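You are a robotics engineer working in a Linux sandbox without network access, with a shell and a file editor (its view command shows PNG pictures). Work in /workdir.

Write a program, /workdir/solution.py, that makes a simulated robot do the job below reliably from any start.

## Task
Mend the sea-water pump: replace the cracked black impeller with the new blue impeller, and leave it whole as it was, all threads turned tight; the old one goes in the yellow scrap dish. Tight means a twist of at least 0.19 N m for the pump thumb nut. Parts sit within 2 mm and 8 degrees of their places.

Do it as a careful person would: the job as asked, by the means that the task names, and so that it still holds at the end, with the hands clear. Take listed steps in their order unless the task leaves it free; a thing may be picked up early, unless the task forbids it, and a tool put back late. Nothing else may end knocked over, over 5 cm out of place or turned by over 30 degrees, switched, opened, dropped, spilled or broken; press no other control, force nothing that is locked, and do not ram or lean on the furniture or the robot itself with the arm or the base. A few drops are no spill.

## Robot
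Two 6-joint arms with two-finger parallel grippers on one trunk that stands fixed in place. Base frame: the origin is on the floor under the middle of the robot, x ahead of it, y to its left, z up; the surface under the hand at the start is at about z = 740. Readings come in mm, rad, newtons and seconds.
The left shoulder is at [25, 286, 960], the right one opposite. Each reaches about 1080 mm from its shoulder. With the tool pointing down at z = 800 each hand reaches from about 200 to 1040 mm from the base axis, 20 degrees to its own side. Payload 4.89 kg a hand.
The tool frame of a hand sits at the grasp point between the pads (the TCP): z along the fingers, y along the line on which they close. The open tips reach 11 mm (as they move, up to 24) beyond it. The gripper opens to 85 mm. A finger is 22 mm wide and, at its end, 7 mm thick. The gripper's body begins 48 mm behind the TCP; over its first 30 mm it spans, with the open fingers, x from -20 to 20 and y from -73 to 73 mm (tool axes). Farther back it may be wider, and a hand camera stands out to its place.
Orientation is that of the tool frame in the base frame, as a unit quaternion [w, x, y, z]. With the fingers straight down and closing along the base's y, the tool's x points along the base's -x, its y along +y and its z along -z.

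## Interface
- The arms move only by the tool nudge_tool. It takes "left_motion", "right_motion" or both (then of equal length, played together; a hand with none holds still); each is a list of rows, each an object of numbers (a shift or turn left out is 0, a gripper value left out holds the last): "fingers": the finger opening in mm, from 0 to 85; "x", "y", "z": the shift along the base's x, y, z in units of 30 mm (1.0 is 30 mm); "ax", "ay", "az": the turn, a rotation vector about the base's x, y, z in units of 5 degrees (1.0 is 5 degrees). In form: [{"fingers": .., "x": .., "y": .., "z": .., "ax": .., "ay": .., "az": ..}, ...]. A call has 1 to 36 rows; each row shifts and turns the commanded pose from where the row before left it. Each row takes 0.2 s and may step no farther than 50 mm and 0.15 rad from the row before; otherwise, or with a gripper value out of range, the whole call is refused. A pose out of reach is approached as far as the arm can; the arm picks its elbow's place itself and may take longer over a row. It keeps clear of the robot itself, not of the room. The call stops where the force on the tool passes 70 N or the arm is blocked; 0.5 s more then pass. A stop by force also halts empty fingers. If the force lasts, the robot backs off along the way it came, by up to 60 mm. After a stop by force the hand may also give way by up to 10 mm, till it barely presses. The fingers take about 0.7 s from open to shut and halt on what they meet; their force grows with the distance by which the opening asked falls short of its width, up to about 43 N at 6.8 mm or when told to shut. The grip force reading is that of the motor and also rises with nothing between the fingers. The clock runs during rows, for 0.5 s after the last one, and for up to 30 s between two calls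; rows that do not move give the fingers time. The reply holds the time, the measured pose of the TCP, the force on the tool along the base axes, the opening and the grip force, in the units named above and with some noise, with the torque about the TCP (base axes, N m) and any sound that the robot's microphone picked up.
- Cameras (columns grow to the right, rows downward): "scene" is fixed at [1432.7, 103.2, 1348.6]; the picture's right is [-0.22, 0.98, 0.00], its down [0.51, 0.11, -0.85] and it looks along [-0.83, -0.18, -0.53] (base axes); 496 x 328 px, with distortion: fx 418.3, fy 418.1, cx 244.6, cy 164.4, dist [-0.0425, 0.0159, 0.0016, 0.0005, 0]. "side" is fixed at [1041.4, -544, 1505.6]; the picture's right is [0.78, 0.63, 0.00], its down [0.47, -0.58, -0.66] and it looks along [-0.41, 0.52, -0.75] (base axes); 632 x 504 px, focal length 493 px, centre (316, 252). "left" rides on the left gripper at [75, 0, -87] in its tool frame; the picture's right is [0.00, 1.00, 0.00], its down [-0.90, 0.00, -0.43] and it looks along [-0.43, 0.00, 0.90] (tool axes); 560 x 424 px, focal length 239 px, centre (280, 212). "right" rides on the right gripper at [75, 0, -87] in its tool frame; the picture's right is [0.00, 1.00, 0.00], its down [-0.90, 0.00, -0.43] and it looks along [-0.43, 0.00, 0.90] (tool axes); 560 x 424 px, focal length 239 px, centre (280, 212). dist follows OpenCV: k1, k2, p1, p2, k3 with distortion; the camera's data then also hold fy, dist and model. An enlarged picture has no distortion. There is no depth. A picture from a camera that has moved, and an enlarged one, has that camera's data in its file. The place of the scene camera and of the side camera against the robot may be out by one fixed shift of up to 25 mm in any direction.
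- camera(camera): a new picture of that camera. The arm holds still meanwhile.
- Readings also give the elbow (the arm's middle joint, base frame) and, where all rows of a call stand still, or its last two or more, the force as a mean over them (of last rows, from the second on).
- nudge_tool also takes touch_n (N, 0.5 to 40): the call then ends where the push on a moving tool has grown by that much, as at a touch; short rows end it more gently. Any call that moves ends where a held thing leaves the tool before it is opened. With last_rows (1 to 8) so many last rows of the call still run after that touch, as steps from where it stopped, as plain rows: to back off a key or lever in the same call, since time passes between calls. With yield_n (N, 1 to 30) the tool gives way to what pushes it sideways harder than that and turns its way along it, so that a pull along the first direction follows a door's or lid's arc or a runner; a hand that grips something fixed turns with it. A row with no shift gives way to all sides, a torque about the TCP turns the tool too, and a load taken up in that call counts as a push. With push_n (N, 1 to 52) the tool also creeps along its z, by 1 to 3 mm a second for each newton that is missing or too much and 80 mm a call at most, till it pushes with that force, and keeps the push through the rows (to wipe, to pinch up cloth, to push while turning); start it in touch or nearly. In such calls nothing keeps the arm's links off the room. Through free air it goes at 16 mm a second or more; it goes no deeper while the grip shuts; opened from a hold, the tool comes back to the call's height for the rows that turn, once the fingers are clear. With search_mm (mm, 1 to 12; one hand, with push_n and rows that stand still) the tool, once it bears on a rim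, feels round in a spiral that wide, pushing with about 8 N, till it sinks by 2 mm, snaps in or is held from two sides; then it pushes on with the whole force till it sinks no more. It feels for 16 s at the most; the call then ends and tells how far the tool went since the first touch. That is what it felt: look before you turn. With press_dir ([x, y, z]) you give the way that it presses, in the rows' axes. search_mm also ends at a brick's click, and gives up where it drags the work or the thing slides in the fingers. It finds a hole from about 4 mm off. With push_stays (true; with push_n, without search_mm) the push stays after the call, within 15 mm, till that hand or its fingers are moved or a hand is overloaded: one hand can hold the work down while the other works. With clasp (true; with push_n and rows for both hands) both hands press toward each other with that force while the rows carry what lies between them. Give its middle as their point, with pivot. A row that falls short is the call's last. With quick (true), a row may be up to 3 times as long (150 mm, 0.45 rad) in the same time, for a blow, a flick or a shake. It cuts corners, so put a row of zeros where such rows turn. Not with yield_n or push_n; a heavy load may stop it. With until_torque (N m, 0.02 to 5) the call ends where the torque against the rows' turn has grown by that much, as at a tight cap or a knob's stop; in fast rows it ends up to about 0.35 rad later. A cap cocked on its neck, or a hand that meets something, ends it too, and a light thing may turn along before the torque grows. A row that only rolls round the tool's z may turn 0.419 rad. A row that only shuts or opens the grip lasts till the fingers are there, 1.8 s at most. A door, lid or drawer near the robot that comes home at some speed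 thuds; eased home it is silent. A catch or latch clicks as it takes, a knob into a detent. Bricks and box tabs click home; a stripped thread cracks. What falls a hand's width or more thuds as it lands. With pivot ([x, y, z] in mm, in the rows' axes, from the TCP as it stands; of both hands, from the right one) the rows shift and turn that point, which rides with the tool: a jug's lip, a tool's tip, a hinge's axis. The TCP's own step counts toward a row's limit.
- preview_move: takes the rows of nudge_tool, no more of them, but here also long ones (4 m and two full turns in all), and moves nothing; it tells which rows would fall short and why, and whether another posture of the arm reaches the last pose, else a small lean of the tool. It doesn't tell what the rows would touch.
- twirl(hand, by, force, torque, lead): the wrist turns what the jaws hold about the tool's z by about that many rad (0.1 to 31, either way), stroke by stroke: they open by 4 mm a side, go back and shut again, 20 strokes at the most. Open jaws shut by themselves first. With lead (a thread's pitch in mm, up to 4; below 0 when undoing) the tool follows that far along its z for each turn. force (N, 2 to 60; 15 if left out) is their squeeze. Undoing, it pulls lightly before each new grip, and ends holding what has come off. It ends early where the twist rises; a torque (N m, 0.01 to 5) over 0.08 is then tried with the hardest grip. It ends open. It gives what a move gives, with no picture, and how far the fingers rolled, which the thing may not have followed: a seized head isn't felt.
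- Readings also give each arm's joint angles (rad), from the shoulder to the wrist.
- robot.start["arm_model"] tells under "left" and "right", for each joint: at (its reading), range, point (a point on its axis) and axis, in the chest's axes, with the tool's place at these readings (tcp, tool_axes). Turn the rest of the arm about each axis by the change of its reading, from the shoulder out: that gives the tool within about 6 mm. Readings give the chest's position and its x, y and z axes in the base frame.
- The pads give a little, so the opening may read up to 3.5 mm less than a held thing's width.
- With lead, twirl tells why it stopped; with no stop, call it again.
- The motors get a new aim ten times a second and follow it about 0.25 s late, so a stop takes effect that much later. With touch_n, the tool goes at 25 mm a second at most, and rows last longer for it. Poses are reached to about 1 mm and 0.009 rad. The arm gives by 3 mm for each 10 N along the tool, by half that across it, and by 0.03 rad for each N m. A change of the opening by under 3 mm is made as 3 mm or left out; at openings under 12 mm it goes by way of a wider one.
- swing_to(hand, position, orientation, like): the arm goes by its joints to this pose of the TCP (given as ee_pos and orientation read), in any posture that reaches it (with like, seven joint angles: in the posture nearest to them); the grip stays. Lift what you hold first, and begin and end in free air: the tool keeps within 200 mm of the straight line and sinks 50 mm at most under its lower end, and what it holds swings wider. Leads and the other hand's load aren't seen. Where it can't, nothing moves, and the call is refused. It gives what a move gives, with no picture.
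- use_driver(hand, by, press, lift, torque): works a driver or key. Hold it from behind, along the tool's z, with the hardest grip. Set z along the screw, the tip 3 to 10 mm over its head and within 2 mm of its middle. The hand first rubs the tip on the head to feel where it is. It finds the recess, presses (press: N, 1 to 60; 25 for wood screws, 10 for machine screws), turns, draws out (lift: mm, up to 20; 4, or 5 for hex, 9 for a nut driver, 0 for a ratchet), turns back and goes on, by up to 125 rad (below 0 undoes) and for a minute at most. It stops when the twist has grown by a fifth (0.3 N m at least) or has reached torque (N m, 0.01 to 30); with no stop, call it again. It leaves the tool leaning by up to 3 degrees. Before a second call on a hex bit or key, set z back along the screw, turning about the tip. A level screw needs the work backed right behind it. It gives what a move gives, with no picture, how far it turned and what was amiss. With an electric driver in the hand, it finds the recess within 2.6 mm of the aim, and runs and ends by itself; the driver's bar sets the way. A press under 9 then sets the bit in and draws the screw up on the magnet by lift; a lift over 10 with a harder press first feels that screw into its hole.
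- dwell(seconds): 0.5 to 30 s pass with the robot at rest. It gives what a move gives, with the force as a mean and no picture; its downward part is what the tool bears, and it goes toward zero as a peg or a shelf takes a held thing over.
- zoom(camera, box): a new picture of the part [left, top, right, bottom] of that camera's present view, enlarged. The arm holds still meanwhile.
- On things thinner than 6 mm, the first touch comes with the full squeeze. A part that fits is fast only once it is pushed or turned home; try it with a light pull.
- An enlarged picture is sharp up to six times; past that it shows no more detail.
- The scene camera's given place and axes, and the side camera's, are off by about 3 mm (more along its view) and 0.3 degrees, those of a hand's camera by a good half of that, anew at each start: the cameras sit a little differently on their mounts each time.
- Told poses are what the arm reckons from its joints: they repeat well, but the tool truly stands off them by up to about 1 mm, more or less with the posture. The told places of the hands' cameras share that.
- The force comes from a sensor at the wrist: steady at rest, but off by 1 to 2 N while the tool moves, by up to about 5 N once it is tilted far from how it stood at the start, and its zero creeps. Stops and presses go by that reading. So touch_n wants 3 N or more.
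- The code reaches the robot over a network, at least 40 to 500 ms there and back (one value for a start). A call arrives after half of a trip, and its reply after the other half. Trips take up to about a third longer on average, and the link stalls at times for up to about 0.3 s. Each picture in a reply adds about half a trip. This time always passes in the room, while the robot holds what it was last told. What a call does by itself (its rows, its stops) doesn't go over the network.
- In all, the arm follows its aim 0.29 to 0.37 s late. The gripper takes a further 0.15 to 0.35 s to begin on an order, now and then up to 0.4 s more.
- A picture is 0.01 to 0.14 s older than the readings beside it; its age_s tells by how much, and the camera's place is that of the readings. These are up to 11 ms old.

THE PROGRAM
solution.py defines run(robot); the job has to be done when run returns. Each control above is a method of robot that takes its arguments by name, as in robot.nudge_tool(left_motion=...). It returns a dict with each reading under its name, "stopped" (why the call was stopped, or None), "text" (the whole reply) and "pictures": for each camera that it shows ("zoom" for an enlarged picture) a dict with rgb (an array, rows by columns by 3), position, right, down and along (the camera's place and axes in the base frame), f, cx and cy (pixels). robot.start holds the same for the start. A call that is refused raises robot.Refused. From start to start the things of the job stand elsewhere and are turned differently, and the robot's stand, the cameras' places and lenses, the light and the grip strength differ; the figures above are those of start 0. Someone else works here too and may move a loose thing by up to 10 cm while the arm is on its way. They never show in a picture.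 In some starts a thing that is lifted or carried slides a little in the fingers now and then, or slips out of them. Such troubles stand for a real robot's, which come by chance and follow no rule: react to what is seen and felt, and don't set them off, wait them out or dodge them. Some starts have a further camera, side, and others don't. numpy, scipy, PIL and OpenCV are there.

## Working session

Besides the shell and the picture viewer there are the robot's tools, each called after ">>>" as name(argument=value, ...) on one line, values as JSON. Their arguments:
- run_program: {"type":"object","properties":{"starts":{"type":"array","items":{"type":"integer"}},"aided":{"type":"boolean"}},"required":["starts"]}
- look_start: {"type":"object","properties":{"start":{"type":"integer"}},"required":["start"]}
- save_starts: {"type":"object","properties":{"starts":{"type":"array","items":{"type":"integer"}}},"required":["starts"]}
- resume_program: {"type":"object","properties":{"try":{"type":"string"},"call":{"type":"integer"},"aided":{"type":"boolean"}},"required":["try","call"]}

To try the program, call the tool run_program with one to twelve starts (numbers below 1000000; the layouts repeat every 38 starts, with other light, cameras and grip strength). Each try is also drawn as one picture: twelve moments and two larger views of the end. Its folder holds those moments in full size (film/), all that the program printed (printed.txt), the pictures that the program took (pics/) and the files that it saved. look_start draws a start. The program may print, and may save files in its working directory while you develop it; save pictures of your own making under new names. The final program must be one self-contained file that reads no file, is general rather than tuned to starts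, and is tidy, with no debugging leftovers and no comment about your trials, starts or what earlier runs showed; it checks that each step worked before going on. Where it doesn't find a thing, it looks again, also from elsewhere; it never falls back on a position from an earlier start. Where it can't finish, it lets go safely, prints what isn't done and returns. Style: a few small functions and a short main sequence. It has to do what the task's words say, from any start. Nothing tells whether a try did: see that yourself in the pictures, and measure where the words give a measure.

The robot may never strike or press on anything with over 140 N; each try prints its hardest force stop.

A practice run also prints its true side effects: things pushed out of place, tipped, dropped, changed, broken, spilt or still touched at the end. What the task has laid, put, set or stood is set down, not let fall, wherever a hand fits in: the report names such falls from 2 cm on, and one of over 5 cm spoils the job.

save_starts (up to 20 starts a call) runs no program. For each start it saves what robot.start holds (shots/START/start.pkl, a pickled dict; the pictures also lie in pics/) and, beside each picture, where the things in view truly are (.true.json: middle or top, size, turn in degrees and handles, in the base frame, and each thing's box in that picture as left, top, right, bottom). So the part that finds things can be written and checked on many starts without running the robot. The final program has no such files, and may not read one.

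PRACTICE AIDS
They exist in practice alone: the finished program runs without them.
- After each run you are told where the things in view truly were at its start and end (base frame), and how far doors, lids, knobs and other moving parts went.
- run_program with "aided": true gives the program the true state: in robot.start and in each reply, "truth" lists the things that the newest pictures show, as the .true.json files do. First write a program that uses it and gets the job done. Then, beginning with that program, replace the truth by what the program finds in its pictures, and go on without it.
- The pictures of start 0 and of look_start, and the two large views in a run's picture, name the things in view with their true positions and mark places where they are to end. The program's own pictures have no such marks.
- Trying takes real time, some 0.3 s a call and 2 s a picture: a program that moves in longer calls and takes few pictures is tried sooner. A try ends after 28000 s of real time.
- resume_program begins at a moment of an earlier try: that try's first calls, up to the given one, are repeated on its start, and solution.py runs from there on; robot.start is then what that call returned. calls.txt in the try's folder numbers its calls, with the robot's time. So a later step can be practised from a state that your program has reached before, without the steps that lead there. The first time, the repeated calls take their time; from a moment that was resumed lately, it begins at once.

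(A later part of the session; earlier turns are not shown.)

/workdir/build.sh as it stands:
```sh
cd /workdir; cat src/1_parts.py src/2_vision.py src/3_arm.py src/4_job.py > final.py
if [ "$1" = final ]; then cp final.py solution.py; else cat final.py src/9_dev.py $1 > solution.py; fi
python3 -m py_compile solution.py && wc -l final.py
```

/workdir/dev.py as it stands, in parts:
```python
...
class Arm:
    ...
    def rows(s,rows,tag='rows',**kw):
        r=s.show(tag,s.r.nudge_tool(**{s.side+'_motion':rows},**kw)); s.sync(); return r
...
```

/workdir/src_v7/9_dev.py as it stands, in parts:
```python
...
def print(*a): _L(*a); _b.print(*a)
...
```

View /workdir/runs/050_start333/film.png

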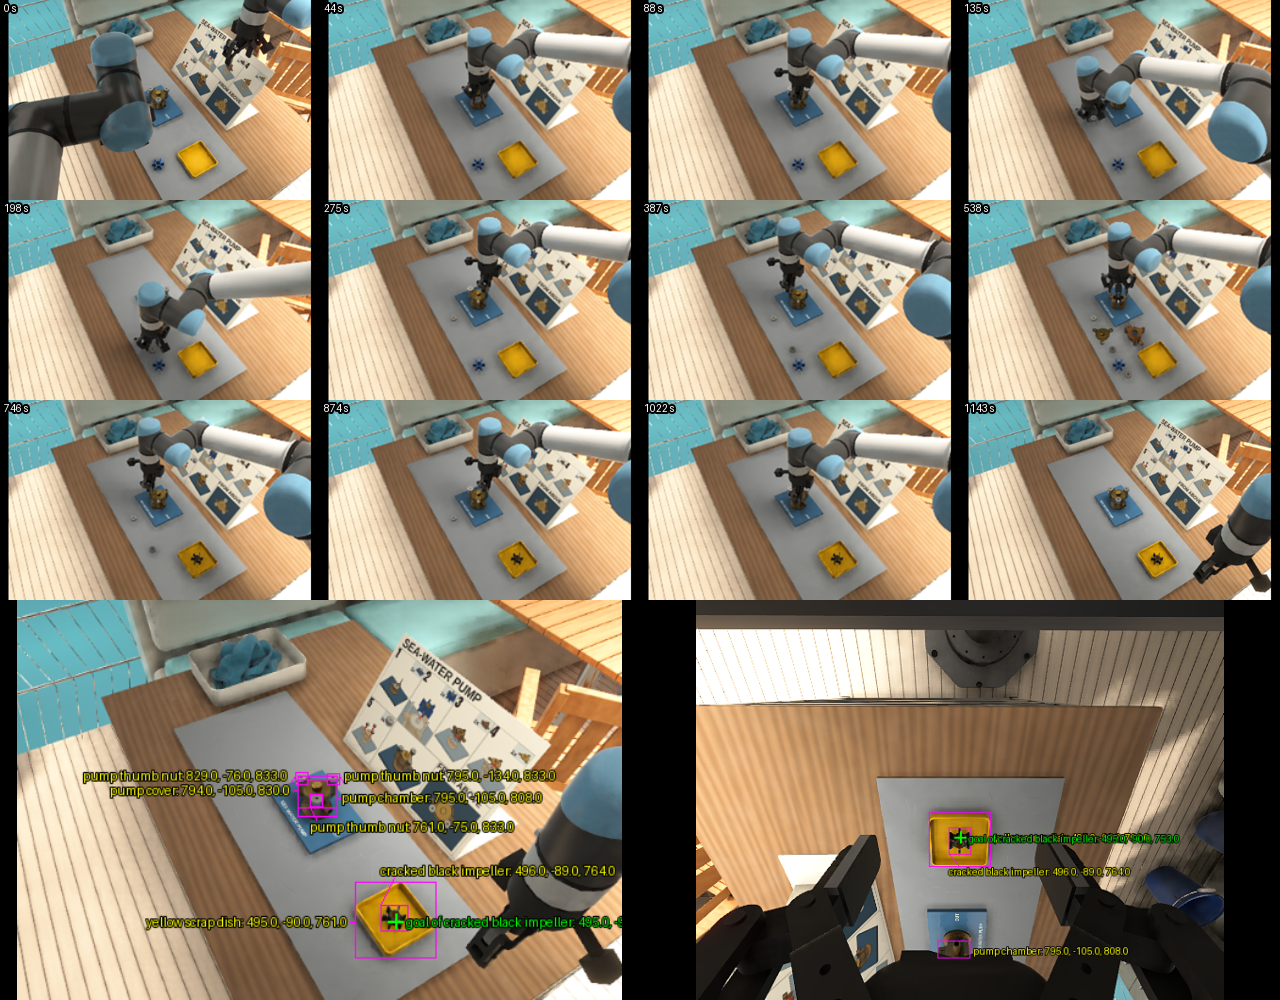

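```bash
cd /workdir; ls runs/050_start333 | head; tail -n 75 runs/050_start333/calls.txt | cut -c1-260
```

```text
calls.txt
film
film.png
pics
printed.txt
solution.py
418 1034.1 s nudge_tool
419 1036.5 s nudge_tool
420 1037.0 s zoom
421 1038.0 s zoom
422 1039.9 s nudge_tool
423 1040.3 s zoom
424 1043.1 s nudge_tool
425 1044.5 s nudge_tool
426 1046.6 s nudge_tool
427 1047.9 s nudge_tool
428 1049.7 s nudge_tool
429 1051.0 s nudge_tool
430 1052.4 s nudge_tool
431 1053.7 s nudge_tool
432 1055.0 s nudge_tool
433 1056.4 s nudge_tool
434 1057.7 s nudge_tool
435 1059.1 s nudge_tool
436 1060.5 s nudge_tool
437 1061.8 s nudge_tool
438 1063.2 s nudge_tool
439 1064.5 s nudge_tool
440 1065.8 s nudge_tool
441 1067.6 s nudge_tool
442 1068.9 s nudge_tool
443 1071.2 s nudge_tool
444 1071.7 s zoom
445 1072.6 s zoom
446 1074.4 s nudge_tool
447 1074.9 s zoom
448 1078.0 s nudge_tool
449 1079.3 s nudge_tool
450 1081.4 s nudge_tool
451 1082.8 s nudge_tool
452 1084.5 s nudge_tool
453 1085.9 s nudge_tool
454 1087.2 s nudge_tool
455 1088.6 s nudge_tool
456 1089.9 s nudge_tool
457 1091.2 s nudge_tool
458 1092.6 s nudge_tool
459 1093.9 s nudge_tool
460 1095.2 s nudge_tool
461 1096.6 s nudge_tool
462 1097.9 s nudge_tool
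463 1099.2 s nudge_tool
464 1100.6 s nudge_tool
465 1101.9 s nudge_tool
466 1103.6 s nudge_tool
467 1105.0 s nudge_tool
468 1107.1 s nudge_tool
469 1107.5 s zoom
470 1108.6 s zoom
471 1110.4 s nudge_tool
472 1110.8 s zoom
473 1113.3 s nudge_tool
474 1114.7 s nudge_tool
475 1116.8 s nudge_tool
476 1118.1 s nudge_tool
477 1119.8 s nudge_tool
478 1121.2 s nudge_tool
479 1122.5 s nudge_tool
480 1123.8 s nudge_tool
481 1125.1 s nudge_tool
482 1126.5 s nudge_tool
483 1127.8 s nudge_tool
484 1130.0 s nudge_tool
485 1131.4 s nudge_tool
486 1133.7 s nudge_tool
487 1134.1 s zoom
488 1135.3 s zoom
489 1138.3 s nudge_tool
490 1138.8 s zoom
491 1139.7 s zoom
492 1142.7 s nudge_tool
```

```bash
cd /workdir && cp solution.py final_kept.py && cat > solution.py <<'EOF'
def run(robot):
    s = robot.start
    side = "right" if s["right_ee_pos"][2] < s["left_ee_pos"][2] else "left"
    zero = s[side + "_ft_torque"][2]
    print(side, s[side + "_ee_pos"], s[side + "_width"], zero)
    def go(rows):
        r = robot.nudge_tool(**{side + "_motion": rows})
        nuts = [(t.get("middle"), t.get("turn", t.get("turned"))) for t in r.get("truth", []) if "nut" in str(t.get("name"))]
        print(rows[0], "twist %.3f" % (r[side + "_ft_torque"][2] - zero), "width", r[side + "_width"], r["stopped"], nuts)
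    go([{"fingers": 0}])
    for _ in range(6):
        go([{"az": -0.8}])
    go([{"fingers": 31}])
    go([{"z": 1}])
EOF
```

```text
(no output)
```

>>> resume_program(try="050_start333", call=476, aided=true)

```text
start 333: the program ran to its end; ended at 1131 s after 9 calls; force stops 0; side effects: none; picture: runs/051_start333/film.png
truly, at the start (base frame, mm): new blue impeller middle [550.0, 46.0, 760.0], turned -55.0 degrees; pump chamber middle [795.0, -104.0, 808.0], turned 180.0 degrees; pump cover middle [795.0, -104.0, 830.0], turned 180.0 degrees; pump thumb nut middle [795.0, -134.0, 833.0], turned 180.0 degrees; pump thumb nut middle [829.0, -76.0, 833.0], turned 180.0 degrees; pump thumb nut middle [761.0, -76.0, 833.0], turned 180.0 degrees; yellow scrap dish inside top [495.0, -90.0, 753.0], turned 180.0 degrees; pump leaflet middle [756.0, -369.0, 873.0], turned -179.0 degrees; yellow scrap dish middle [495.0, -90.0, 761.0], turned 180.0 degrees; pump pedestal middle [795.0, -95.0, 793.0], turned 180.0 degrees; pump kit board middle [795.0, -70.0, 744.0], turned 180.0 degrees
truly, at the end (base frame, mm): new blue impeller middle [795.0, -95.0, 806.0], turned -1.0 degrees; pump chamber middle [795.0, -105.0, 808.0], turned 180.0 degrees; pump cover middle [794.0, -105.0, 830.0], turned 180.0 degrees; pump thumb nut middle [795.0, -134.0, 833.0], turned 89.0 degrees; pump thumb nut middle [829.0, -76.0, 833.0], turned 61.0 degrees; pump thumb nut middle [761.0, -75.0, 833.0], turned -114.0 degrees; cracked black impeller middle [496.0, -89.0, 764.0], turned 180.0 degrees; yellow scrap dish inside top [495.0, -90.0, 753.0], turned 180.0 degrees; pump pedestal middle [795.0, -95.0, 793.0], turned 180.0 degrees; pump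 kit board middle [795.0, -70.0, 744.0], turned 180.0 degrees; pump leaflet middle [756.0, -369.0, 873.0], turned -179.0 degrees; yellow scrap dish middle [495.0, -90.0, 761.0], turned 180.0 degrees
right [828.1, -76.0, 855.1] 31.2 0.01
{'fingers': 0} twist 0.040 width 24.7 None [(None, None), (None, None), (None, None)]
{'az': -0.8} twist 0.280 width 24.7 None [(None, None), (None, None), (None, None)]
{'az': -0.8} twist 0.210 width 24.7 None [(None, None), (None, None), (None, None)]
{'az': -0.8} twist 0.140 width 24.7 None [(None, None), (None, None), (None, None)]
{'az': -0.8} twist 0.160 width 24.5 None [(None, None), (None, None), (None, None)]
{'az': -0.8} twist 0.330 width 24.0 None [(None, None), (None, None), (None, None)]
{'az': -0.8} twist 0.440 width 24.5 None [(None, None), (None, None), (None, None)]
{'fingers': 31} twist -0.010 width 31.7 None [(None, None), (None, None), (None, None)]
{'z': 1} twist -0.030 width 31.7 None [(None, None), (None, None), (None, None)]
```

```bash
cd /workdir && cat > solution.py <<'EOF'
def run(robot):
    s = robot.start
    side = "right"
    zero = s[side + "_ft_torque"][2]
    print(side, s[side + "_ee_pos"], s[side + "_width"], zero)
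    def go(rows):
        r = robot.nudge_tool(**{side + "_motion": rows})
        nuts = [t for t in r.get("truth", []) if "nut" in str(t.get("name"))]
        nuts = [{k: v for k, v in t.items() if k not in ("name", "box", "size", "handles")} for t in nuts]
        nuts = [t for t in nuts if "76" in str(list(t.values())[0])[:5]] or nuts
        print(rows[0], "twist %.3f" % (r[side + "_ft_torque"][2] - zero), "width", r[side + "_width"], r["stopped"], str(nuts)[:330])
    go([{"fingers": 0}])
    for _ in range(12):
        go([{"az": -0.8}])
    go([{"fingers": 31}])
    go([{"z": 1}])
EOF
```

```text
(no output)
```

>>> resume_program(try="050_start333", call=427, aided=true)

```text
start 333: the program ran to its end; ended at 1070 s after 15 calls; force stops 0; side effects: none; picture: runs/052_start333/film.png
truly, at the start (base frame, mm): new blue impeller middle [550.0, 46.0, 760.0], turned -55.0 degrees; pump chamber middle [795.0, -104.0, 808.0], turned 180.0 degrees; pump cover middle [795.0, -104.0, 830.0], turned 180.0 degrees; pump thumb nut middle [795.0, -134.0, 833.0], turned 180.0 degrees; pump thumb nut middle [829.0, -76.0, 833.0], turned 180.0 degrees; pump thumb nut middle [761.0, -76.0, 833.0], turned 180.0 degrees; yellow scrap dish inside top [495.0, -90.0, 753.0], turned 180.0 degrees; pump leaflet middle [756.0, -369.0, 873.0], turned -179.0 degrees; yellow scrap dish middle [495.0, -90.0, 761.0], turned 180.0 degrees; pump pedestal middle [795.0, -95.0, 793.0], turned 180.0 degrees; pump kit board middle [795.0, -70.0, 744.0], turned 180.0 degrees
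truly, at the end (base frame, mm): new blue impeller middle [795.0, -95.0, 806.0], turned -1.0 degrees; pump chamber middle [795.0, -105.0, 808.0], turned 180.0 degrees; pump cover middle [794.0, -105.0, 830.0], turned 180.0 degrees; pump thumb nut middle [795.0, -134.0, 834.0], turned 136.0 degrees; pump thumb nut middle [829.0, -76.0, 833.0], turned 62.0 degrees; pump thumb nut middle [761.0, -76.0, 833.0], turned -114.0 degrees; cracked black impeller middle [496.0, -89.0, 764.0], turned 180.0 degrees; yellow scrap dish inside top [495.0, -90.0, 753.0], turned 180.0 degrees; pump pedestal middle [795.0, -95.0, 793.0], turned 180.0 degrees; pump kit board middle [795.0, -70.0, 744.0], turned 180.0 degrees; pump leaflet middle [756.0, -369.0, 873.0], turned -179.0 degrees; yellow scrap dish middle [495.0, -90.0, 761.0], turned 180.0 degrees
right [760.7, -75.6, 854.6] 30.7 0.02
{'fingers': 0} twist -0.030 width 24.7 None [{'centre': [761.0, -76.0, 833.0], 'yaw': -84.0, 'tilt': 0, 'foot_top_z': [826.0, 841.0]}]
{'az': -0.8} twist 0.110 width 24.7 None [{'centre': [761.0, -76.0, 833.0], 'yaw': -87.0, 'tilt': 0, 'foot_top_z': [826.0, 841.0]}]
{'az': -0.8} twist 0.140 width 24.7 None [{'centre': [761.0, -76.0, 833.0], 'yaw': -91.0, 'tilt': 0, 'foot_top_z': [826.0, 841.0]}]
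{'az': -0.8} twist 0.180 width 24.7 None [{'centre': [761.0, -76.0, 833.0], 'yaw': -95.0, 'tilt': 0, 'foot_top_z': [826.0, 841.0]}]
{'az': -0.8} twist 0.210 width 24.7 None [{'centre': [761.0, -76.0, 833.0], 'yaw': -98.0, 'tilt': 0, 'foot_top_z': [826.0, 841.0]}]
{'az': -0.8} twist 0.180 width 24.7 None [{'centre': [761.0, -76.0, 833.0], 'yaw': -98.0, 'tilt': 0, 'foot_top_z': [826.0, 841.0]}]
{'az': -0.8} twist 0.100 width 24.5 None [{'centre': [761.0, -76.0, 833.0], 'yaw': -99.0, 'tilt': 0, 'foot_top_z': [826.0, 841.0]}]
{'az': -0.8} twist 0.210 width 24.5 None [{'centre': [761.0, -76.0, 833.0], 'yaw': -99.0, 'tilt': 0, 'foot_top_z': [826.0, 841.0]}]
{'az': -0.8} twist 0.240 width 24.0 None [{'centre': [761.0, -76.0, 833.0], 'yaw': -101.0, 'tilt': 0, 'foot_top_z': [826.0, 841.0]}]
{'az': -0.8} twist 0.280 width 24.0 None [{'centre': [761.0, -76.0, 833.0], 'yaw': -105.0, 'tilt': 0, 'foot_top_z': [826.0, 841.0]}]
{'az': -0.8} twist 0.280 width 24.5 None [{'centre': [761.0, -76.0, 833.0], 'yaw': -108.0, 'tilt': 0, 'foot_top_z': [826.0, 841.0]}]
{'az': -0.8} twist 0.330 width 24.5 None [{'centre': [761.0, -76.0, 833.0], 'yaw': -111.0, 'tilt': 0, 'foot_top_z': [826.0, 841.0]}]
{'az': -0.8} twist 0.400 width 24.5 None [{'centre': [761.0, -76.0, 833.0], 'yaw': -114.0, 'tilt': 0, 'foot_top_z': [826.0, 841.0]}]
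{'fingers': 31} twist -0.020 width 31.2 None [{'centre': [761.0, -76.0, 833.0], 'yaw': -114.0, 'tilt': 0, 'foot_top_z': [826.0, 841.0]}]
{'z': 1} twist -0.030 width 31.2 None [{'centre': [761.0, -76.0, 833.0], 'yaw': -114.0, 'tilt': 0, 'foot_top_z': [826.0, 841.0]}]
```

```bash
cd /workdir && sh build.sh final && cmp solution.py final_kept.py && cmp solution.py runs/050_start333/solution.py && echo same
```

```text
1029 final.py
same
```

>>> run_program(starts=[336,337,338,339,340,341,342,343,344,345,346,347])

```text
start 336: the program ran to its end; ended at 846 s after 425 calls; force stops 0; side effects: none; picture: runs/053_start336/film.png
truly, at the start (base frame, mm): new blue impeller middle [722.0, -14.0, 760.0], turned 123.0 degrees; pump chamber middle [845.0, -154.0, 808.0], turned 180.0 degrees; pump cover middle [845.0, -154.0, 830.0], turned 180.0 degrees; pump thumb nut middle [845.0, -184.0, 833.0], turned 180.0 degrees; pump thumb nut middle [879.0, -126.0, 833.0], turned 180.0 degrees; pump thumb nut middle [811.0, -126.0, 833.0], turned 180.0 degrees; yellow scrap dish inside top [545.0, -140.0, 753.0], turned 180.0 degrees; pump leaflet middle [799.0, -413.0, 873.0], turned 178.0 degrees; yellow scrap dish middle [545.0, -140.0, 761.0], turned 180.0 degrees
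truly, at the end (base frame, mm): new blue impeller middle [845.0, -147.0, 806.0], turned 180.0 degrees; pump chamber middle [846.0, -156.0, 808.0], turned 180.0 degrees; pump cover middle [846.0, -156.0, 830.0], turned 180.0 degrees; pump thumb nut middle [845.0, -186.0, 833.0], turned 88.0 degrees; pump thumb nut middle [879.0, -127.0, 833.0], turned 67.0 degrees; pump thumb nut middle [812.0, -127.0, 833.0], turned 63.0 degrees; cracked black impeller middle [546.0, -143.0, 764.0], turned -180.0 degrees; yellow scrap dish inside top [545.0, -141.0, 753.0], turned 180.0 degrees; yellow scrap dish middle [545.0, -141.0, 761.0], turned 180.0 degrees
The pump is mended.

start 337: the program ran to its end; ended at 865 s after 431 calls; force stops 0; side effects: none; picture: runs/053_start337/film.png
truly, at the start (base frame, mm): new blue impeller middle [593.0, 123.0, 760.0], turned 162.0 degrees; pump chamber middle [795.0, 46.0, 808.0], turned 180.0 degrees; pump cover middle [795.0, 46.0, 830.0], turned 180.0 degrees; pump thumb nut middle [795.0, 16.0, 833.0], turned 180.0 degrees; pump thumb nut middle [829.0, 74.0, 833.0], turned 180.0 degrees; pump thumb nut middle [761.0, 74.0, 833.0], turned 180.0 degrees; yellow scrap dish inside top [495.0, 60.0, 753.0], turned 180.0 degrees; yellow scrap dish middle [495.0, 60.0, 761.0], turned 180.0 degrees; pump leaflet middle [837.0, -227.0, 873.0], turned 177.0 degrees; pump pedestal middle [795.0, 55.0, 793.0], turned 180.0 degrees
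truly, at the end (base frame, mm): new blue impeller middle [794.0, 55.0, 806.0], turned 120.0 degrees; pump chamber middle [794.0, 45.0, 808.0], turned -180.0 degrees; pump cover middle [794.0, 46.0, 830.0], turned 180.0 degrees; pump thumb nut middle [794.0, 16.0, 833.0], turned 68.0 degrees; pump thumb nut middle [827.0, 74.0, 833.0], turned -103.0 degrees; pump thumb nut middle [760.0, 74.0, 833.0], turned 65.0 degrees; cracked black impeller middle [494.0, 59.0, 764.0], turned -180.0 degrees; yellow scrap dish inside top [494.0, 60.0, 753.0], turned 180.0 degrees; yellow scrap dish middle [494.0, 60.0, 761.0], turned 180.0 degrees
The pump is mended.

start 338: the program ran to its end; ended at 1124 s after 466 calls; force stops 0; side effects: none; picture: runs/053_start338/film.png
truly, at the start (base frame, mm): new blue impeller middle [633.0, 183.0, 760.0], turned -131.0 degrees; pump chamber middle [845.0, 46.0, 808.0], turned 180.0 degrees; pump cover middle [845.0, 46.0, 830.0], turned 180.0 degrees; pump thumb nut middle [845.0, 16.0, 833.0], turned 180.0 degrees; pump thumb nut middle [879.0, 74.0, 833.0], turned 180.0 degrees; pump thumb nut middle [811.0, 74.0, 833.0], turned 180.0 degrees; yellow scrap dish inside top [545.0, 60.0, 753.0], turned 180.0 degrees; yellow scrap dish middle [545.0, 60.0, 761.0], turned 180.0 degrees; pump leaflet middle [839.0, -223.0, 873.0], turned -176.0 degrees
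truly, at the end (base frame, mm): new blue impeller middle [844.0, 55.0, 806.0], turned -180.0 degrees; pump chamber middle [844.0, 46.0, 808.0], turned 180.0 degrees; pump cover middle [844.0, 46.0, 830.0], turned -180.0 degrees; pump thumb nut middle [844.0, 16.0, 833.0], turned 83.0 degrees; pump thumb nut middle [878.0, 75.0, 833.0], turned 45.0 degrees; pump thumb nut middle [810.0, 75.0, 833.0], turned 69.0 degrees; cracked black impeller middle [544.0, 60.0, 764.0], turned 179.0 degrees; yellow scrap dish inside top [544.0, 60.0, 753.0], turned 180.0 degrees; yellow scrap dish middle [544.0, 60.0, 761.0], turned 180.0 degrees
Trouble: a part slipped out of the fingers.
Trouble: the thumb nut has moved.
The pump is mended.

start 339: the program ran to its end; ended at 922 s after 440 calls; force stops 0; side effects: none; picture: runs/053_start339/film.png
truly, at the start (base frame, mm): new blue impeller middle [664.0, 4.0, 760.0], turned 86.0 degrees; pump chamber middle [795.0, -154.0, 808.0], turned 180.0 degrees; pump cover middle [795.0, -154.0, 830.0], turned 180.0 degrees; pump thumb nut middle [795.0, -184.0, 833.0], turned 180.0 degrees; pump thumb nut middle [829.0, -126.0, 833.0], turned 180.0 degrees; pump thumb nut middle [761.0, -126.0, 833.0], turned 180.0 degrees; yellow scrap dish inside top [495.0, -140.0, 753.0], turned 180.0 degrees; pump leaflet middle [796.0, -411.0, 873.0], turned 178.0 degrees; yellow scrap dish middle [495.0, -140.0, 761.0], turned 180.0 degrees; pump pedestal middle [795.0, -145.0, 793.0], turned 180.0 degrees; pump kit board middle [795.0, -120.0, 744.0], turned 180.0 degrees
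truly, at the end (base frame, mm): new blue impeller middle [794.0, -145.0, 806.0], turned 120.0 degrees; pump chamber middle [794.0, -155.0, 808.0], turned 180.0 degrees; pump cover middle [793.0, -154.0, 830.0], turned 180.0 degrees; pump thumb nut middle [794.0, -184.0, 833.0], turned 84.0 degrees; pump thumb nut middle [827.0, -126.0, 833.0], turned 78.0 degrees; pump thumb nut middle [760.0, -125.0, 833.0], turned 61.0 degrees; cracked black impeller middle [494.0, -140.0, 764.0], turned 180.0 degrees; yellow scrap dish inside top [494.0, -140.0, 753.0], turned 180.0 degrees; yellow scrap dish middle [494.0, -140.0, 761.0], turned 180.0 degrees
The pump is mended.

start 340: the program ran to its end; ended at 399 s after 164 calls; force stops 0; side effects: none; picture: runs/053_start340/film.png
truly, at the start (base frame, mm): new blue impeller middle [647.0, 128.0, 760.0], turned 25.0 degrees; pump chamber middle [795.0, 46.0, 808.0], turned 180.0 degrees; pump cover middle [795.0, 46.0, 830.0], turned 180.0 degrees; pump thumb nut middle [795.0, 16.0, 833.0], turned 180.0 degrees; pump thumb nut middle [829.0, 74.0, 833.0], turned 180.0 degrees; pump thumb nut middle [761.0, 74.0, 833.0], turned 180.0 degrees; yellow scrap dish inside top [495.0, 60.0, 753.0], turned 180.0 degrees; yellow scrap dish middle [495.0, 60.0, 761.0], turned 180.0 degrees; pump leaflet middle [815.0, -211.0, 873.0], turned -179.0 degrees; pump pedestal middle [795.0, 55.0, 793.0], turned 180.0 degrees; pump kit board middle [795.0, 80.0, 744.0], turned 180.0 degrees
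truly, at the end (base frame, mm): new blue impeller middle [647.0, 128.0, 760.0], turned 25.0 degrees; pump chamber middle [795.0, 46.0, 808.0], turned -180.0 degrees; pump cover middle [795.0, 46.0, 831.0], turned 180.0 degrees; pump thumb nut middle [720.0, 134.0, 762.0], turned 177.0 degrees; pump thumb nut middle [829.0, 74.0, 833.0], turned -180.0 degrees; pump thumb nut middle [766.0, 183.0, 756.0], turned 116.0 degrees; yellow scrap dish inside top [495.0, 60.0, 753.0], turned 180.0 degrees; yellow scrap dish middle [495.0, 60.0, 761.0], turned 180.0 degrees; pump pedestal middle [795.0, 55.0, 793.0], turned 180.0 degrees; pump kit board middle [795.0, 80.0, 744.0], turned 180.0 degrees
Trouble: a part slipped out of the fingers.
Trouble: something is in the way of the fingers.
Trouble: something is in the way of the fingers.
Trouble: something is in the way of the fingers.
Trouble: something is in the way of the fingers.
Trouble: something is in the way of the fingers.
Trouble: something is in the way of the fingers.
Trouble: something is in the way of the fingers.
Trouble: something is in the way of the fingers.
Trouble: something is in the way of the fingers.
Not done: take off the thumb nut, take off the thumb nut, take off the cover, take off the chamber, scrap the old impeller, put on the new impeller, put on the chamber, put on the cover, put on the thumb nut, put on the thumb nut, put on the thumb nut, tighten the thumb nut, tighten the thumb nut, tighten the thumb nut, put the pump back, see that the old impeller is in the dish.

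start 341: the program ran to its end; ended at 961 s after 454 calls; force stops 0; side effects: none; picture: runs/053_start341/film.png
truly, at the start (base frame, mm): new blue impeller middle [640.0, 46.0, 760.0], turned 179.0 degrees; pump chamber middle [845.0, -104.0, 808.0], turned 180.0 degrees; pump cover middle [845.0, -104.0, 830.0], turned 180.0 degrees; pump thumb nut middle [845.0, -134.0, 833.0], turned 180.0 degrees; pump thumb nut middle [879.0, -76.0, 833.0], turned 180.0 degrees; pump thumb nut middle [811.0, -76.0, 833.0], turned 180.0 degrees; yellow scrap dish inside top [545.0, -90.0, 753.0], turned 180.0 degrees; pump leaflet middle [859.0, -359.0, 873.0], turned 177.0 degrees; yellow scrap dish middle [545.0, -90.0, 761.0], turned 180.0 degrees
truly, at the end (base frame, mm): new blue impeller middle [843.0, -95.0, 806.0], turned 180.0 degrees; pump chamber middle [843.0, -105.0, 808.0], turned 180.0 degrees; pump cover middle [843.0, -104.0, 830.0], turned 180.0 degrees; pump thumb nut middle [843.0, -134.0, 833.0], turned 80.0 degrees; pump thumb nut middle [877.0, -75.0, 833.0], turned -177.0 degrees; pump thumb nut middle [809.0, -75.0, 833.0], turned 65.0 degrees; cracked black impeller middle [544.0, -92.0, 764.0], turned -120.0 degrees; yellow scrap dish inside top [544.0, -90.0, 753.0], turned 180.0 degrees; yellow scrap dish middle [544.0, -90.0, 761.0], turned 180.0 degrees
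Trouble: the chamber has moved.
The pump is mended.

start 342: the program ran to its end; ended at 968 s after 434 calls; force stops 0; side effects: none; picture: runs/053_start342/film.png
truly, at the start (base frame, mm): new blue impeller middle [637.0, 30.0, 760.0], turned 3.0 degrees; pump chamber middle [795.0, -104.0, 808.0], turned 180.0 degrees; pump cover middle [795.0, -104.0, 830.0], turned 180.0 degrees; pump thumb nut middle [795.0, -134.0, 833.0], turned 180.0 degrees; pump thumb nut middle [829.0, -76.0, 833.0], turned 180.0 degrees; pump thumb nut middle [761.0, -76.0, 833.0], turned 180.0 degrees; yellow scrap dish inside top [495.0, -90.0, 753.0], turned 180.0 degrees; pump leaflet middle [833.0, -377.0, 873.0], turned 179.0 degrees; pump pedestal middle [795.0, -95.0, 793.0], turned 180.0 degrees; pump kit board middle [795.0, -70.0, 744.0], turned 180.0 degrees; yellow scrap dish middle [495.0, -90.0, 761.0], turned 180.0 degrees
truly, at the end (base frame, mm): new blue impeller middle [795.0, -94.0, 806.0], turned 61.0 degrees; pump chamber middle [795.0, -104.0, 808.0], turned 180.0 degrees; pump cover middle [795.0, -103.0, 830.0], turned -180.0 degrees; pump thumb nut middle [795.0, -133.0, 833.0], turned 85.0 degrees; pump thumb nut middle [829.0, -75.0, 833.0], turned 70.0 degrees; pump thumb nut middle [761.0, -75.0, 833.0], turned 64.0 degrees; cracked black impeller middle [495.0, -89.0, 764.0], turned -180.0 degrees; yellow scrap dish inside top [495.0, -89.0, 753.0], turned 180.0 degrees; yellow scrap dish middle [495.0, -89.0, 761.0], turned 180.0 degrees
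Trouble: the chamber has moved.
The pump is mended.

start 343: the program ran to its end; ended at 886 s after 433 calls; force stops 0; side effects: none; picture: runs/053_start343/film.png
truly, at the start (base frame, mm): new blue impeller middle [608.0, 174.0, 760.0], turned -136.0 degrees; pump chamber middle [795.0, 46.0, 808.0], turned 180.0 degrees; pump cover middle [795.0, 46.0, 830.0], turned 180.0 degrees; pump thumb nut middle [795.0, 16.0, 833.0], turned 180.0 degrees; pump thumb nut middle [829.0, 74.0, 833.0], turned 180.0 degrees; pump thumb nut middle [761.0, 74.0, 833.0], turned 180.0 degrees; yellow scrap dish inside top [495.0, 60.0, 753.0], turned 180.0 degrees; pump leaflet middle [760.0, -224.0, 873.0], turned -175.0 degrees; yellow scrap dish middle [495.0, 60.0, 761.0], turned 180.0 degrees; pump kit board middle [795.0, 80.0, 744.0], turned 180.0 degrees; pump pedestal middle [795.0, 55.0, 793.0], turned 180.0 degrees
truly, at the end (base frame, mm): new blue impeller middle [794.0, 54.0, 806.0], turned 180.0 degrees; pump chamber middle [794.0, 45.0, 808.0], turned 179.0 degrees; pump cover middle [794.0, 45.0, 830.0], turned 180.0 degrees; pump thumb nut middle [794.0, 15.0, 833.0], turned 72.0 degrees; pump thumb nut middle [828.0, 74.0, 833.0], turned 58.0 degrees; pump thumb nut middle [760.0, 74.0, 833.0], turned 80.0 degrees; cracked black impeller middle [494.0, 59.0, 764.0], turned 180.0 degrees; yellow scrap dish inside top [494.0, 59.0, 753.0], turned 180.0 degrees; yellow scrap dish middle [494.0, 59.0, 761.0], turned 180.0 degrees
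truly, parts that move: blue mailer right front ear turns from 90 (shut) to 0 (open) degrees: -0 at the start, -0 to -0 on the way, -0 at the end
The pump is mended.

start 344: the program ran to its end; ended at 905 s after 431 calls; force stops 0; side effects: none; picture: runs/053_start344/film.png
truly, at the start (base frame, mm): new blue impeller middle [697.0, 56.0, 760.0], turned -174.0 degrees; pump chamber middle [845.0, -104.0, 808.0], turned 180.0 degrees; pump cover middle [845.0, -104.0, 830.0], turned -180.0 degrees; pump thumb nut middle [845.0, -134.0, 833.0], turned -180.0 degrees; pump thumb nut middle [879.0, -76.0, 833.0], turned -180.0 degrees; pump thumb nut middle [811.0, -76.0, 833.0], turned -180.0 degrees; yellow scrap dish inside top [545.0, -90.0, 753.0], turned -180.0 degrees; pump leaflet middle [780.0, -374.0, 873.0], turned 178.0 degrees; yellow scrap dish middle [545.0, -90.0, 761.0], turned -180.0 degrees
truly, at the end (base frame, mm): new blue impeller middle [844.0, -96.0, 806.0], turned 180.0 degrees; pump chamber middle [845.0, -105.0, 808.0], turned 180.0 degrees; pump cover middle [844.0, -105.0, 830.0], turned 180.0 degrees; pump thumb nut middle [844.0, -134.0, 833.0], turned 81.0 degrees; pump thumb nut middle [878.0, -76.0, 833.0], turned 61.0 degrees; pump thumb nut middle [811.0, -76.0, 833.0], turned 65.0 degrees; cracked black impeller middle [544.0, -90.0, 764.0], turned 180.0 degrees; yellow scrap dish inside top [545.0, -90.0, 753.0], turned 180.0 degrees; yellow scrap dish middle [545.0, -90.0, 761.0], turned 180.0 degrees
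The pump is mended.

start 345: the program ran to its end; ended at 849 s after 450 calls; force stops 0; side effects: none; picture: runs/053_start345/film.png
truly, at the start (base frame, mm): new blue impeller middle [642.0, 16.0, 760.0], turned 49.0 degrees; pump chamber middle [795.0, -54.0, 808.0], turned 180.0 degrees; pump cover middle [795.0, -54.0, 830.0], turned 180.0 degrees; pump thumb nut middle [795.0, -84.0, 833.0], turned 180.0 degrees; pump thumb nut middle [829.0, -26.0, 833.0], turned 180.0 degrees; pump thumb nut middle [761.0, -26.0, 833.0], turned 180.0 degrees; yellow scrap dish inside top [495.0, -40.0, 753.0], turned 180.0 degrees; pump leaflet middle [762.0, -314.0, 873.0], turned -178.0 degrees; yellow scrap dish middle [495.0, -40.0, 761.0], turned 180.0 degrees; pump pedestal middle [795.0, -45.0, 793.0], turned 180.0 degrees; pump kit board middle [795.0, -20.0, 744.0], turned 180.0 degrees
truly, at the end (base frame, mm): new blue impeller middle [796.0, -46.0, 806.0], turned -120.0 degrees; pump chamber middle [796.0, -55.0, 808.0], turned 180.0 degrees; pump cover middle [795.0, -55.0, 830.0], turned 180.0 degrees; pump thumb nut middle [796.0, -85.0, 833.0], turned 81.0 degrees; pump thumb nut middle [829.0, -26.0, 833.0], turned 76.0 degrees; pump thumb nut middle [762.0, -26.0, 833.0], turned 64.0 degrees; cracked black impeller middle [496.0, -40.0, 764.0], turned 180.0 degrees; yellow scrap dish inside top [495.0, -41.0, 753.0], turned 180.0 degrees; yellow scrap dish middle [495.0, -41.0, 761.0], turned 180.0 degrees
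Trouble: the new impeller does not go on.
The pump is mended.

start 346: the program ran to its end; ended at 845 s after 436 calls; force stops 0; side effects: none; picture: runs/053_start346/film.png
truly, at the start (base frame, mm): new blue impeller middle [648.0, 172.0, 760.0], turned 134.0 degrees; pump chamber middle [795.0, 46.0, 808.0], turned 180.0 degrees; pump cover middle [795.0, 46.0, 830.0], turned 180.0 degrees; pump thumb nut middle [795.0, 16.0, 833.0], turned 180.0 degrees; pump thumb nut middle [829.0, 74.0, 833.0], turned 180.0 degrees; pump thumb nut middle [761.0, 74.0, 833.0], turned 180.0 degrees; yellow scrap dish inside top [495.0, 60.0, 753.0], turned 180.0 degrees; pump leaflet middle [753.0, -221.0, 873.0], turned -180.0 degrees; yellow scrap dish middle [495.0, 60.0, 761.0], turned 180.0 degrees
truly, at the end (base frame, mm): new blue impeller middle [794.0, 55.0, 806.0], turned 120.0 degrees; pump chamber middle [794.0, 46.0, 808.0], turned 180.0 degrees; pump cover middle [795.0, 45.0, 830.0], turned 180.0 degrees; pump thumb nut middle [794.0, 16.0, 833.0], turned 83.0 degrees; pump thumb nut middle [828.0, 74.0, 833.0], turned 49.0 degrees; pump thumb nut middle [761.0, 74.0, 833.0], turned 68.0 degrees; cracked black impeller middle [494.0, 60.0, 764.0], turned -180.0 degrees; yellow scrap dish inside top [495.0, 60.0, 753.0], turned 180.0 degrees; yellow scrap dish middle [495.0, 60.0, 761.0], turned 180.0 degrees
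The pump is mended.

start 347: the program ran to its end; ended at 980 s after 456 calls; force stops 0; side effects: none; picture: runs/053_start347/film.png
truly, at the start (base frame, mm): new blue impeller middle [701.0, 66.0, 760.0], turned -169.0 degrees; pump chamber middle [845.0, -4.0, 808.0], turned 180.0 degrees; pump cover middle [845.0, -4.0, 830.0], turned 180.0 degrees; pump thumb nut middle [845.0, -34.0, 833.0], turned 180.0 degrees; pump thumb nut middle [879.0, 24.0, 833.0], turned 180.0 degrees; pump thumb nut middle [811.0, 24.0, 833.0], turned 180.0 degrees; yellow scrap dish inside top [545.0, 10.0, 753.0], turned 180.0 degrees; pump leaflet middle [871.0, -274.0, 873.0], turned -177.0 degrees
truly, at the end (base frame, mm): new blue impeller middle [847.0, 6.0, 806.0], turned -179.0 degrees; pump chamber middle [847.0, -4.0, 808.0], turned -180.0 degrees; pump cover middle [847.0, -4.0, 830.0], turned -180.0 degrees; pump thumb nut middle [847.0, -33.0, 833.0], turned -85.0 degrees; pump thumb nut middle [881.0, 25.0, 833.0], turned 50.0 degrees; pump thumb nut middle [813.0, 25.0, 833.0], turned 69.0 degrees; cracked black impeller middle [545.0, 8.0, 764.0], turned 180.0 degrees; yellow scrap dish inside top [545.0, 9.0, 753.0], turned 180.0 degrees; yellow scrap dish middle [545.0, 9.0, 761.0], turned 180.0 degrees
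The pump is mended.
```

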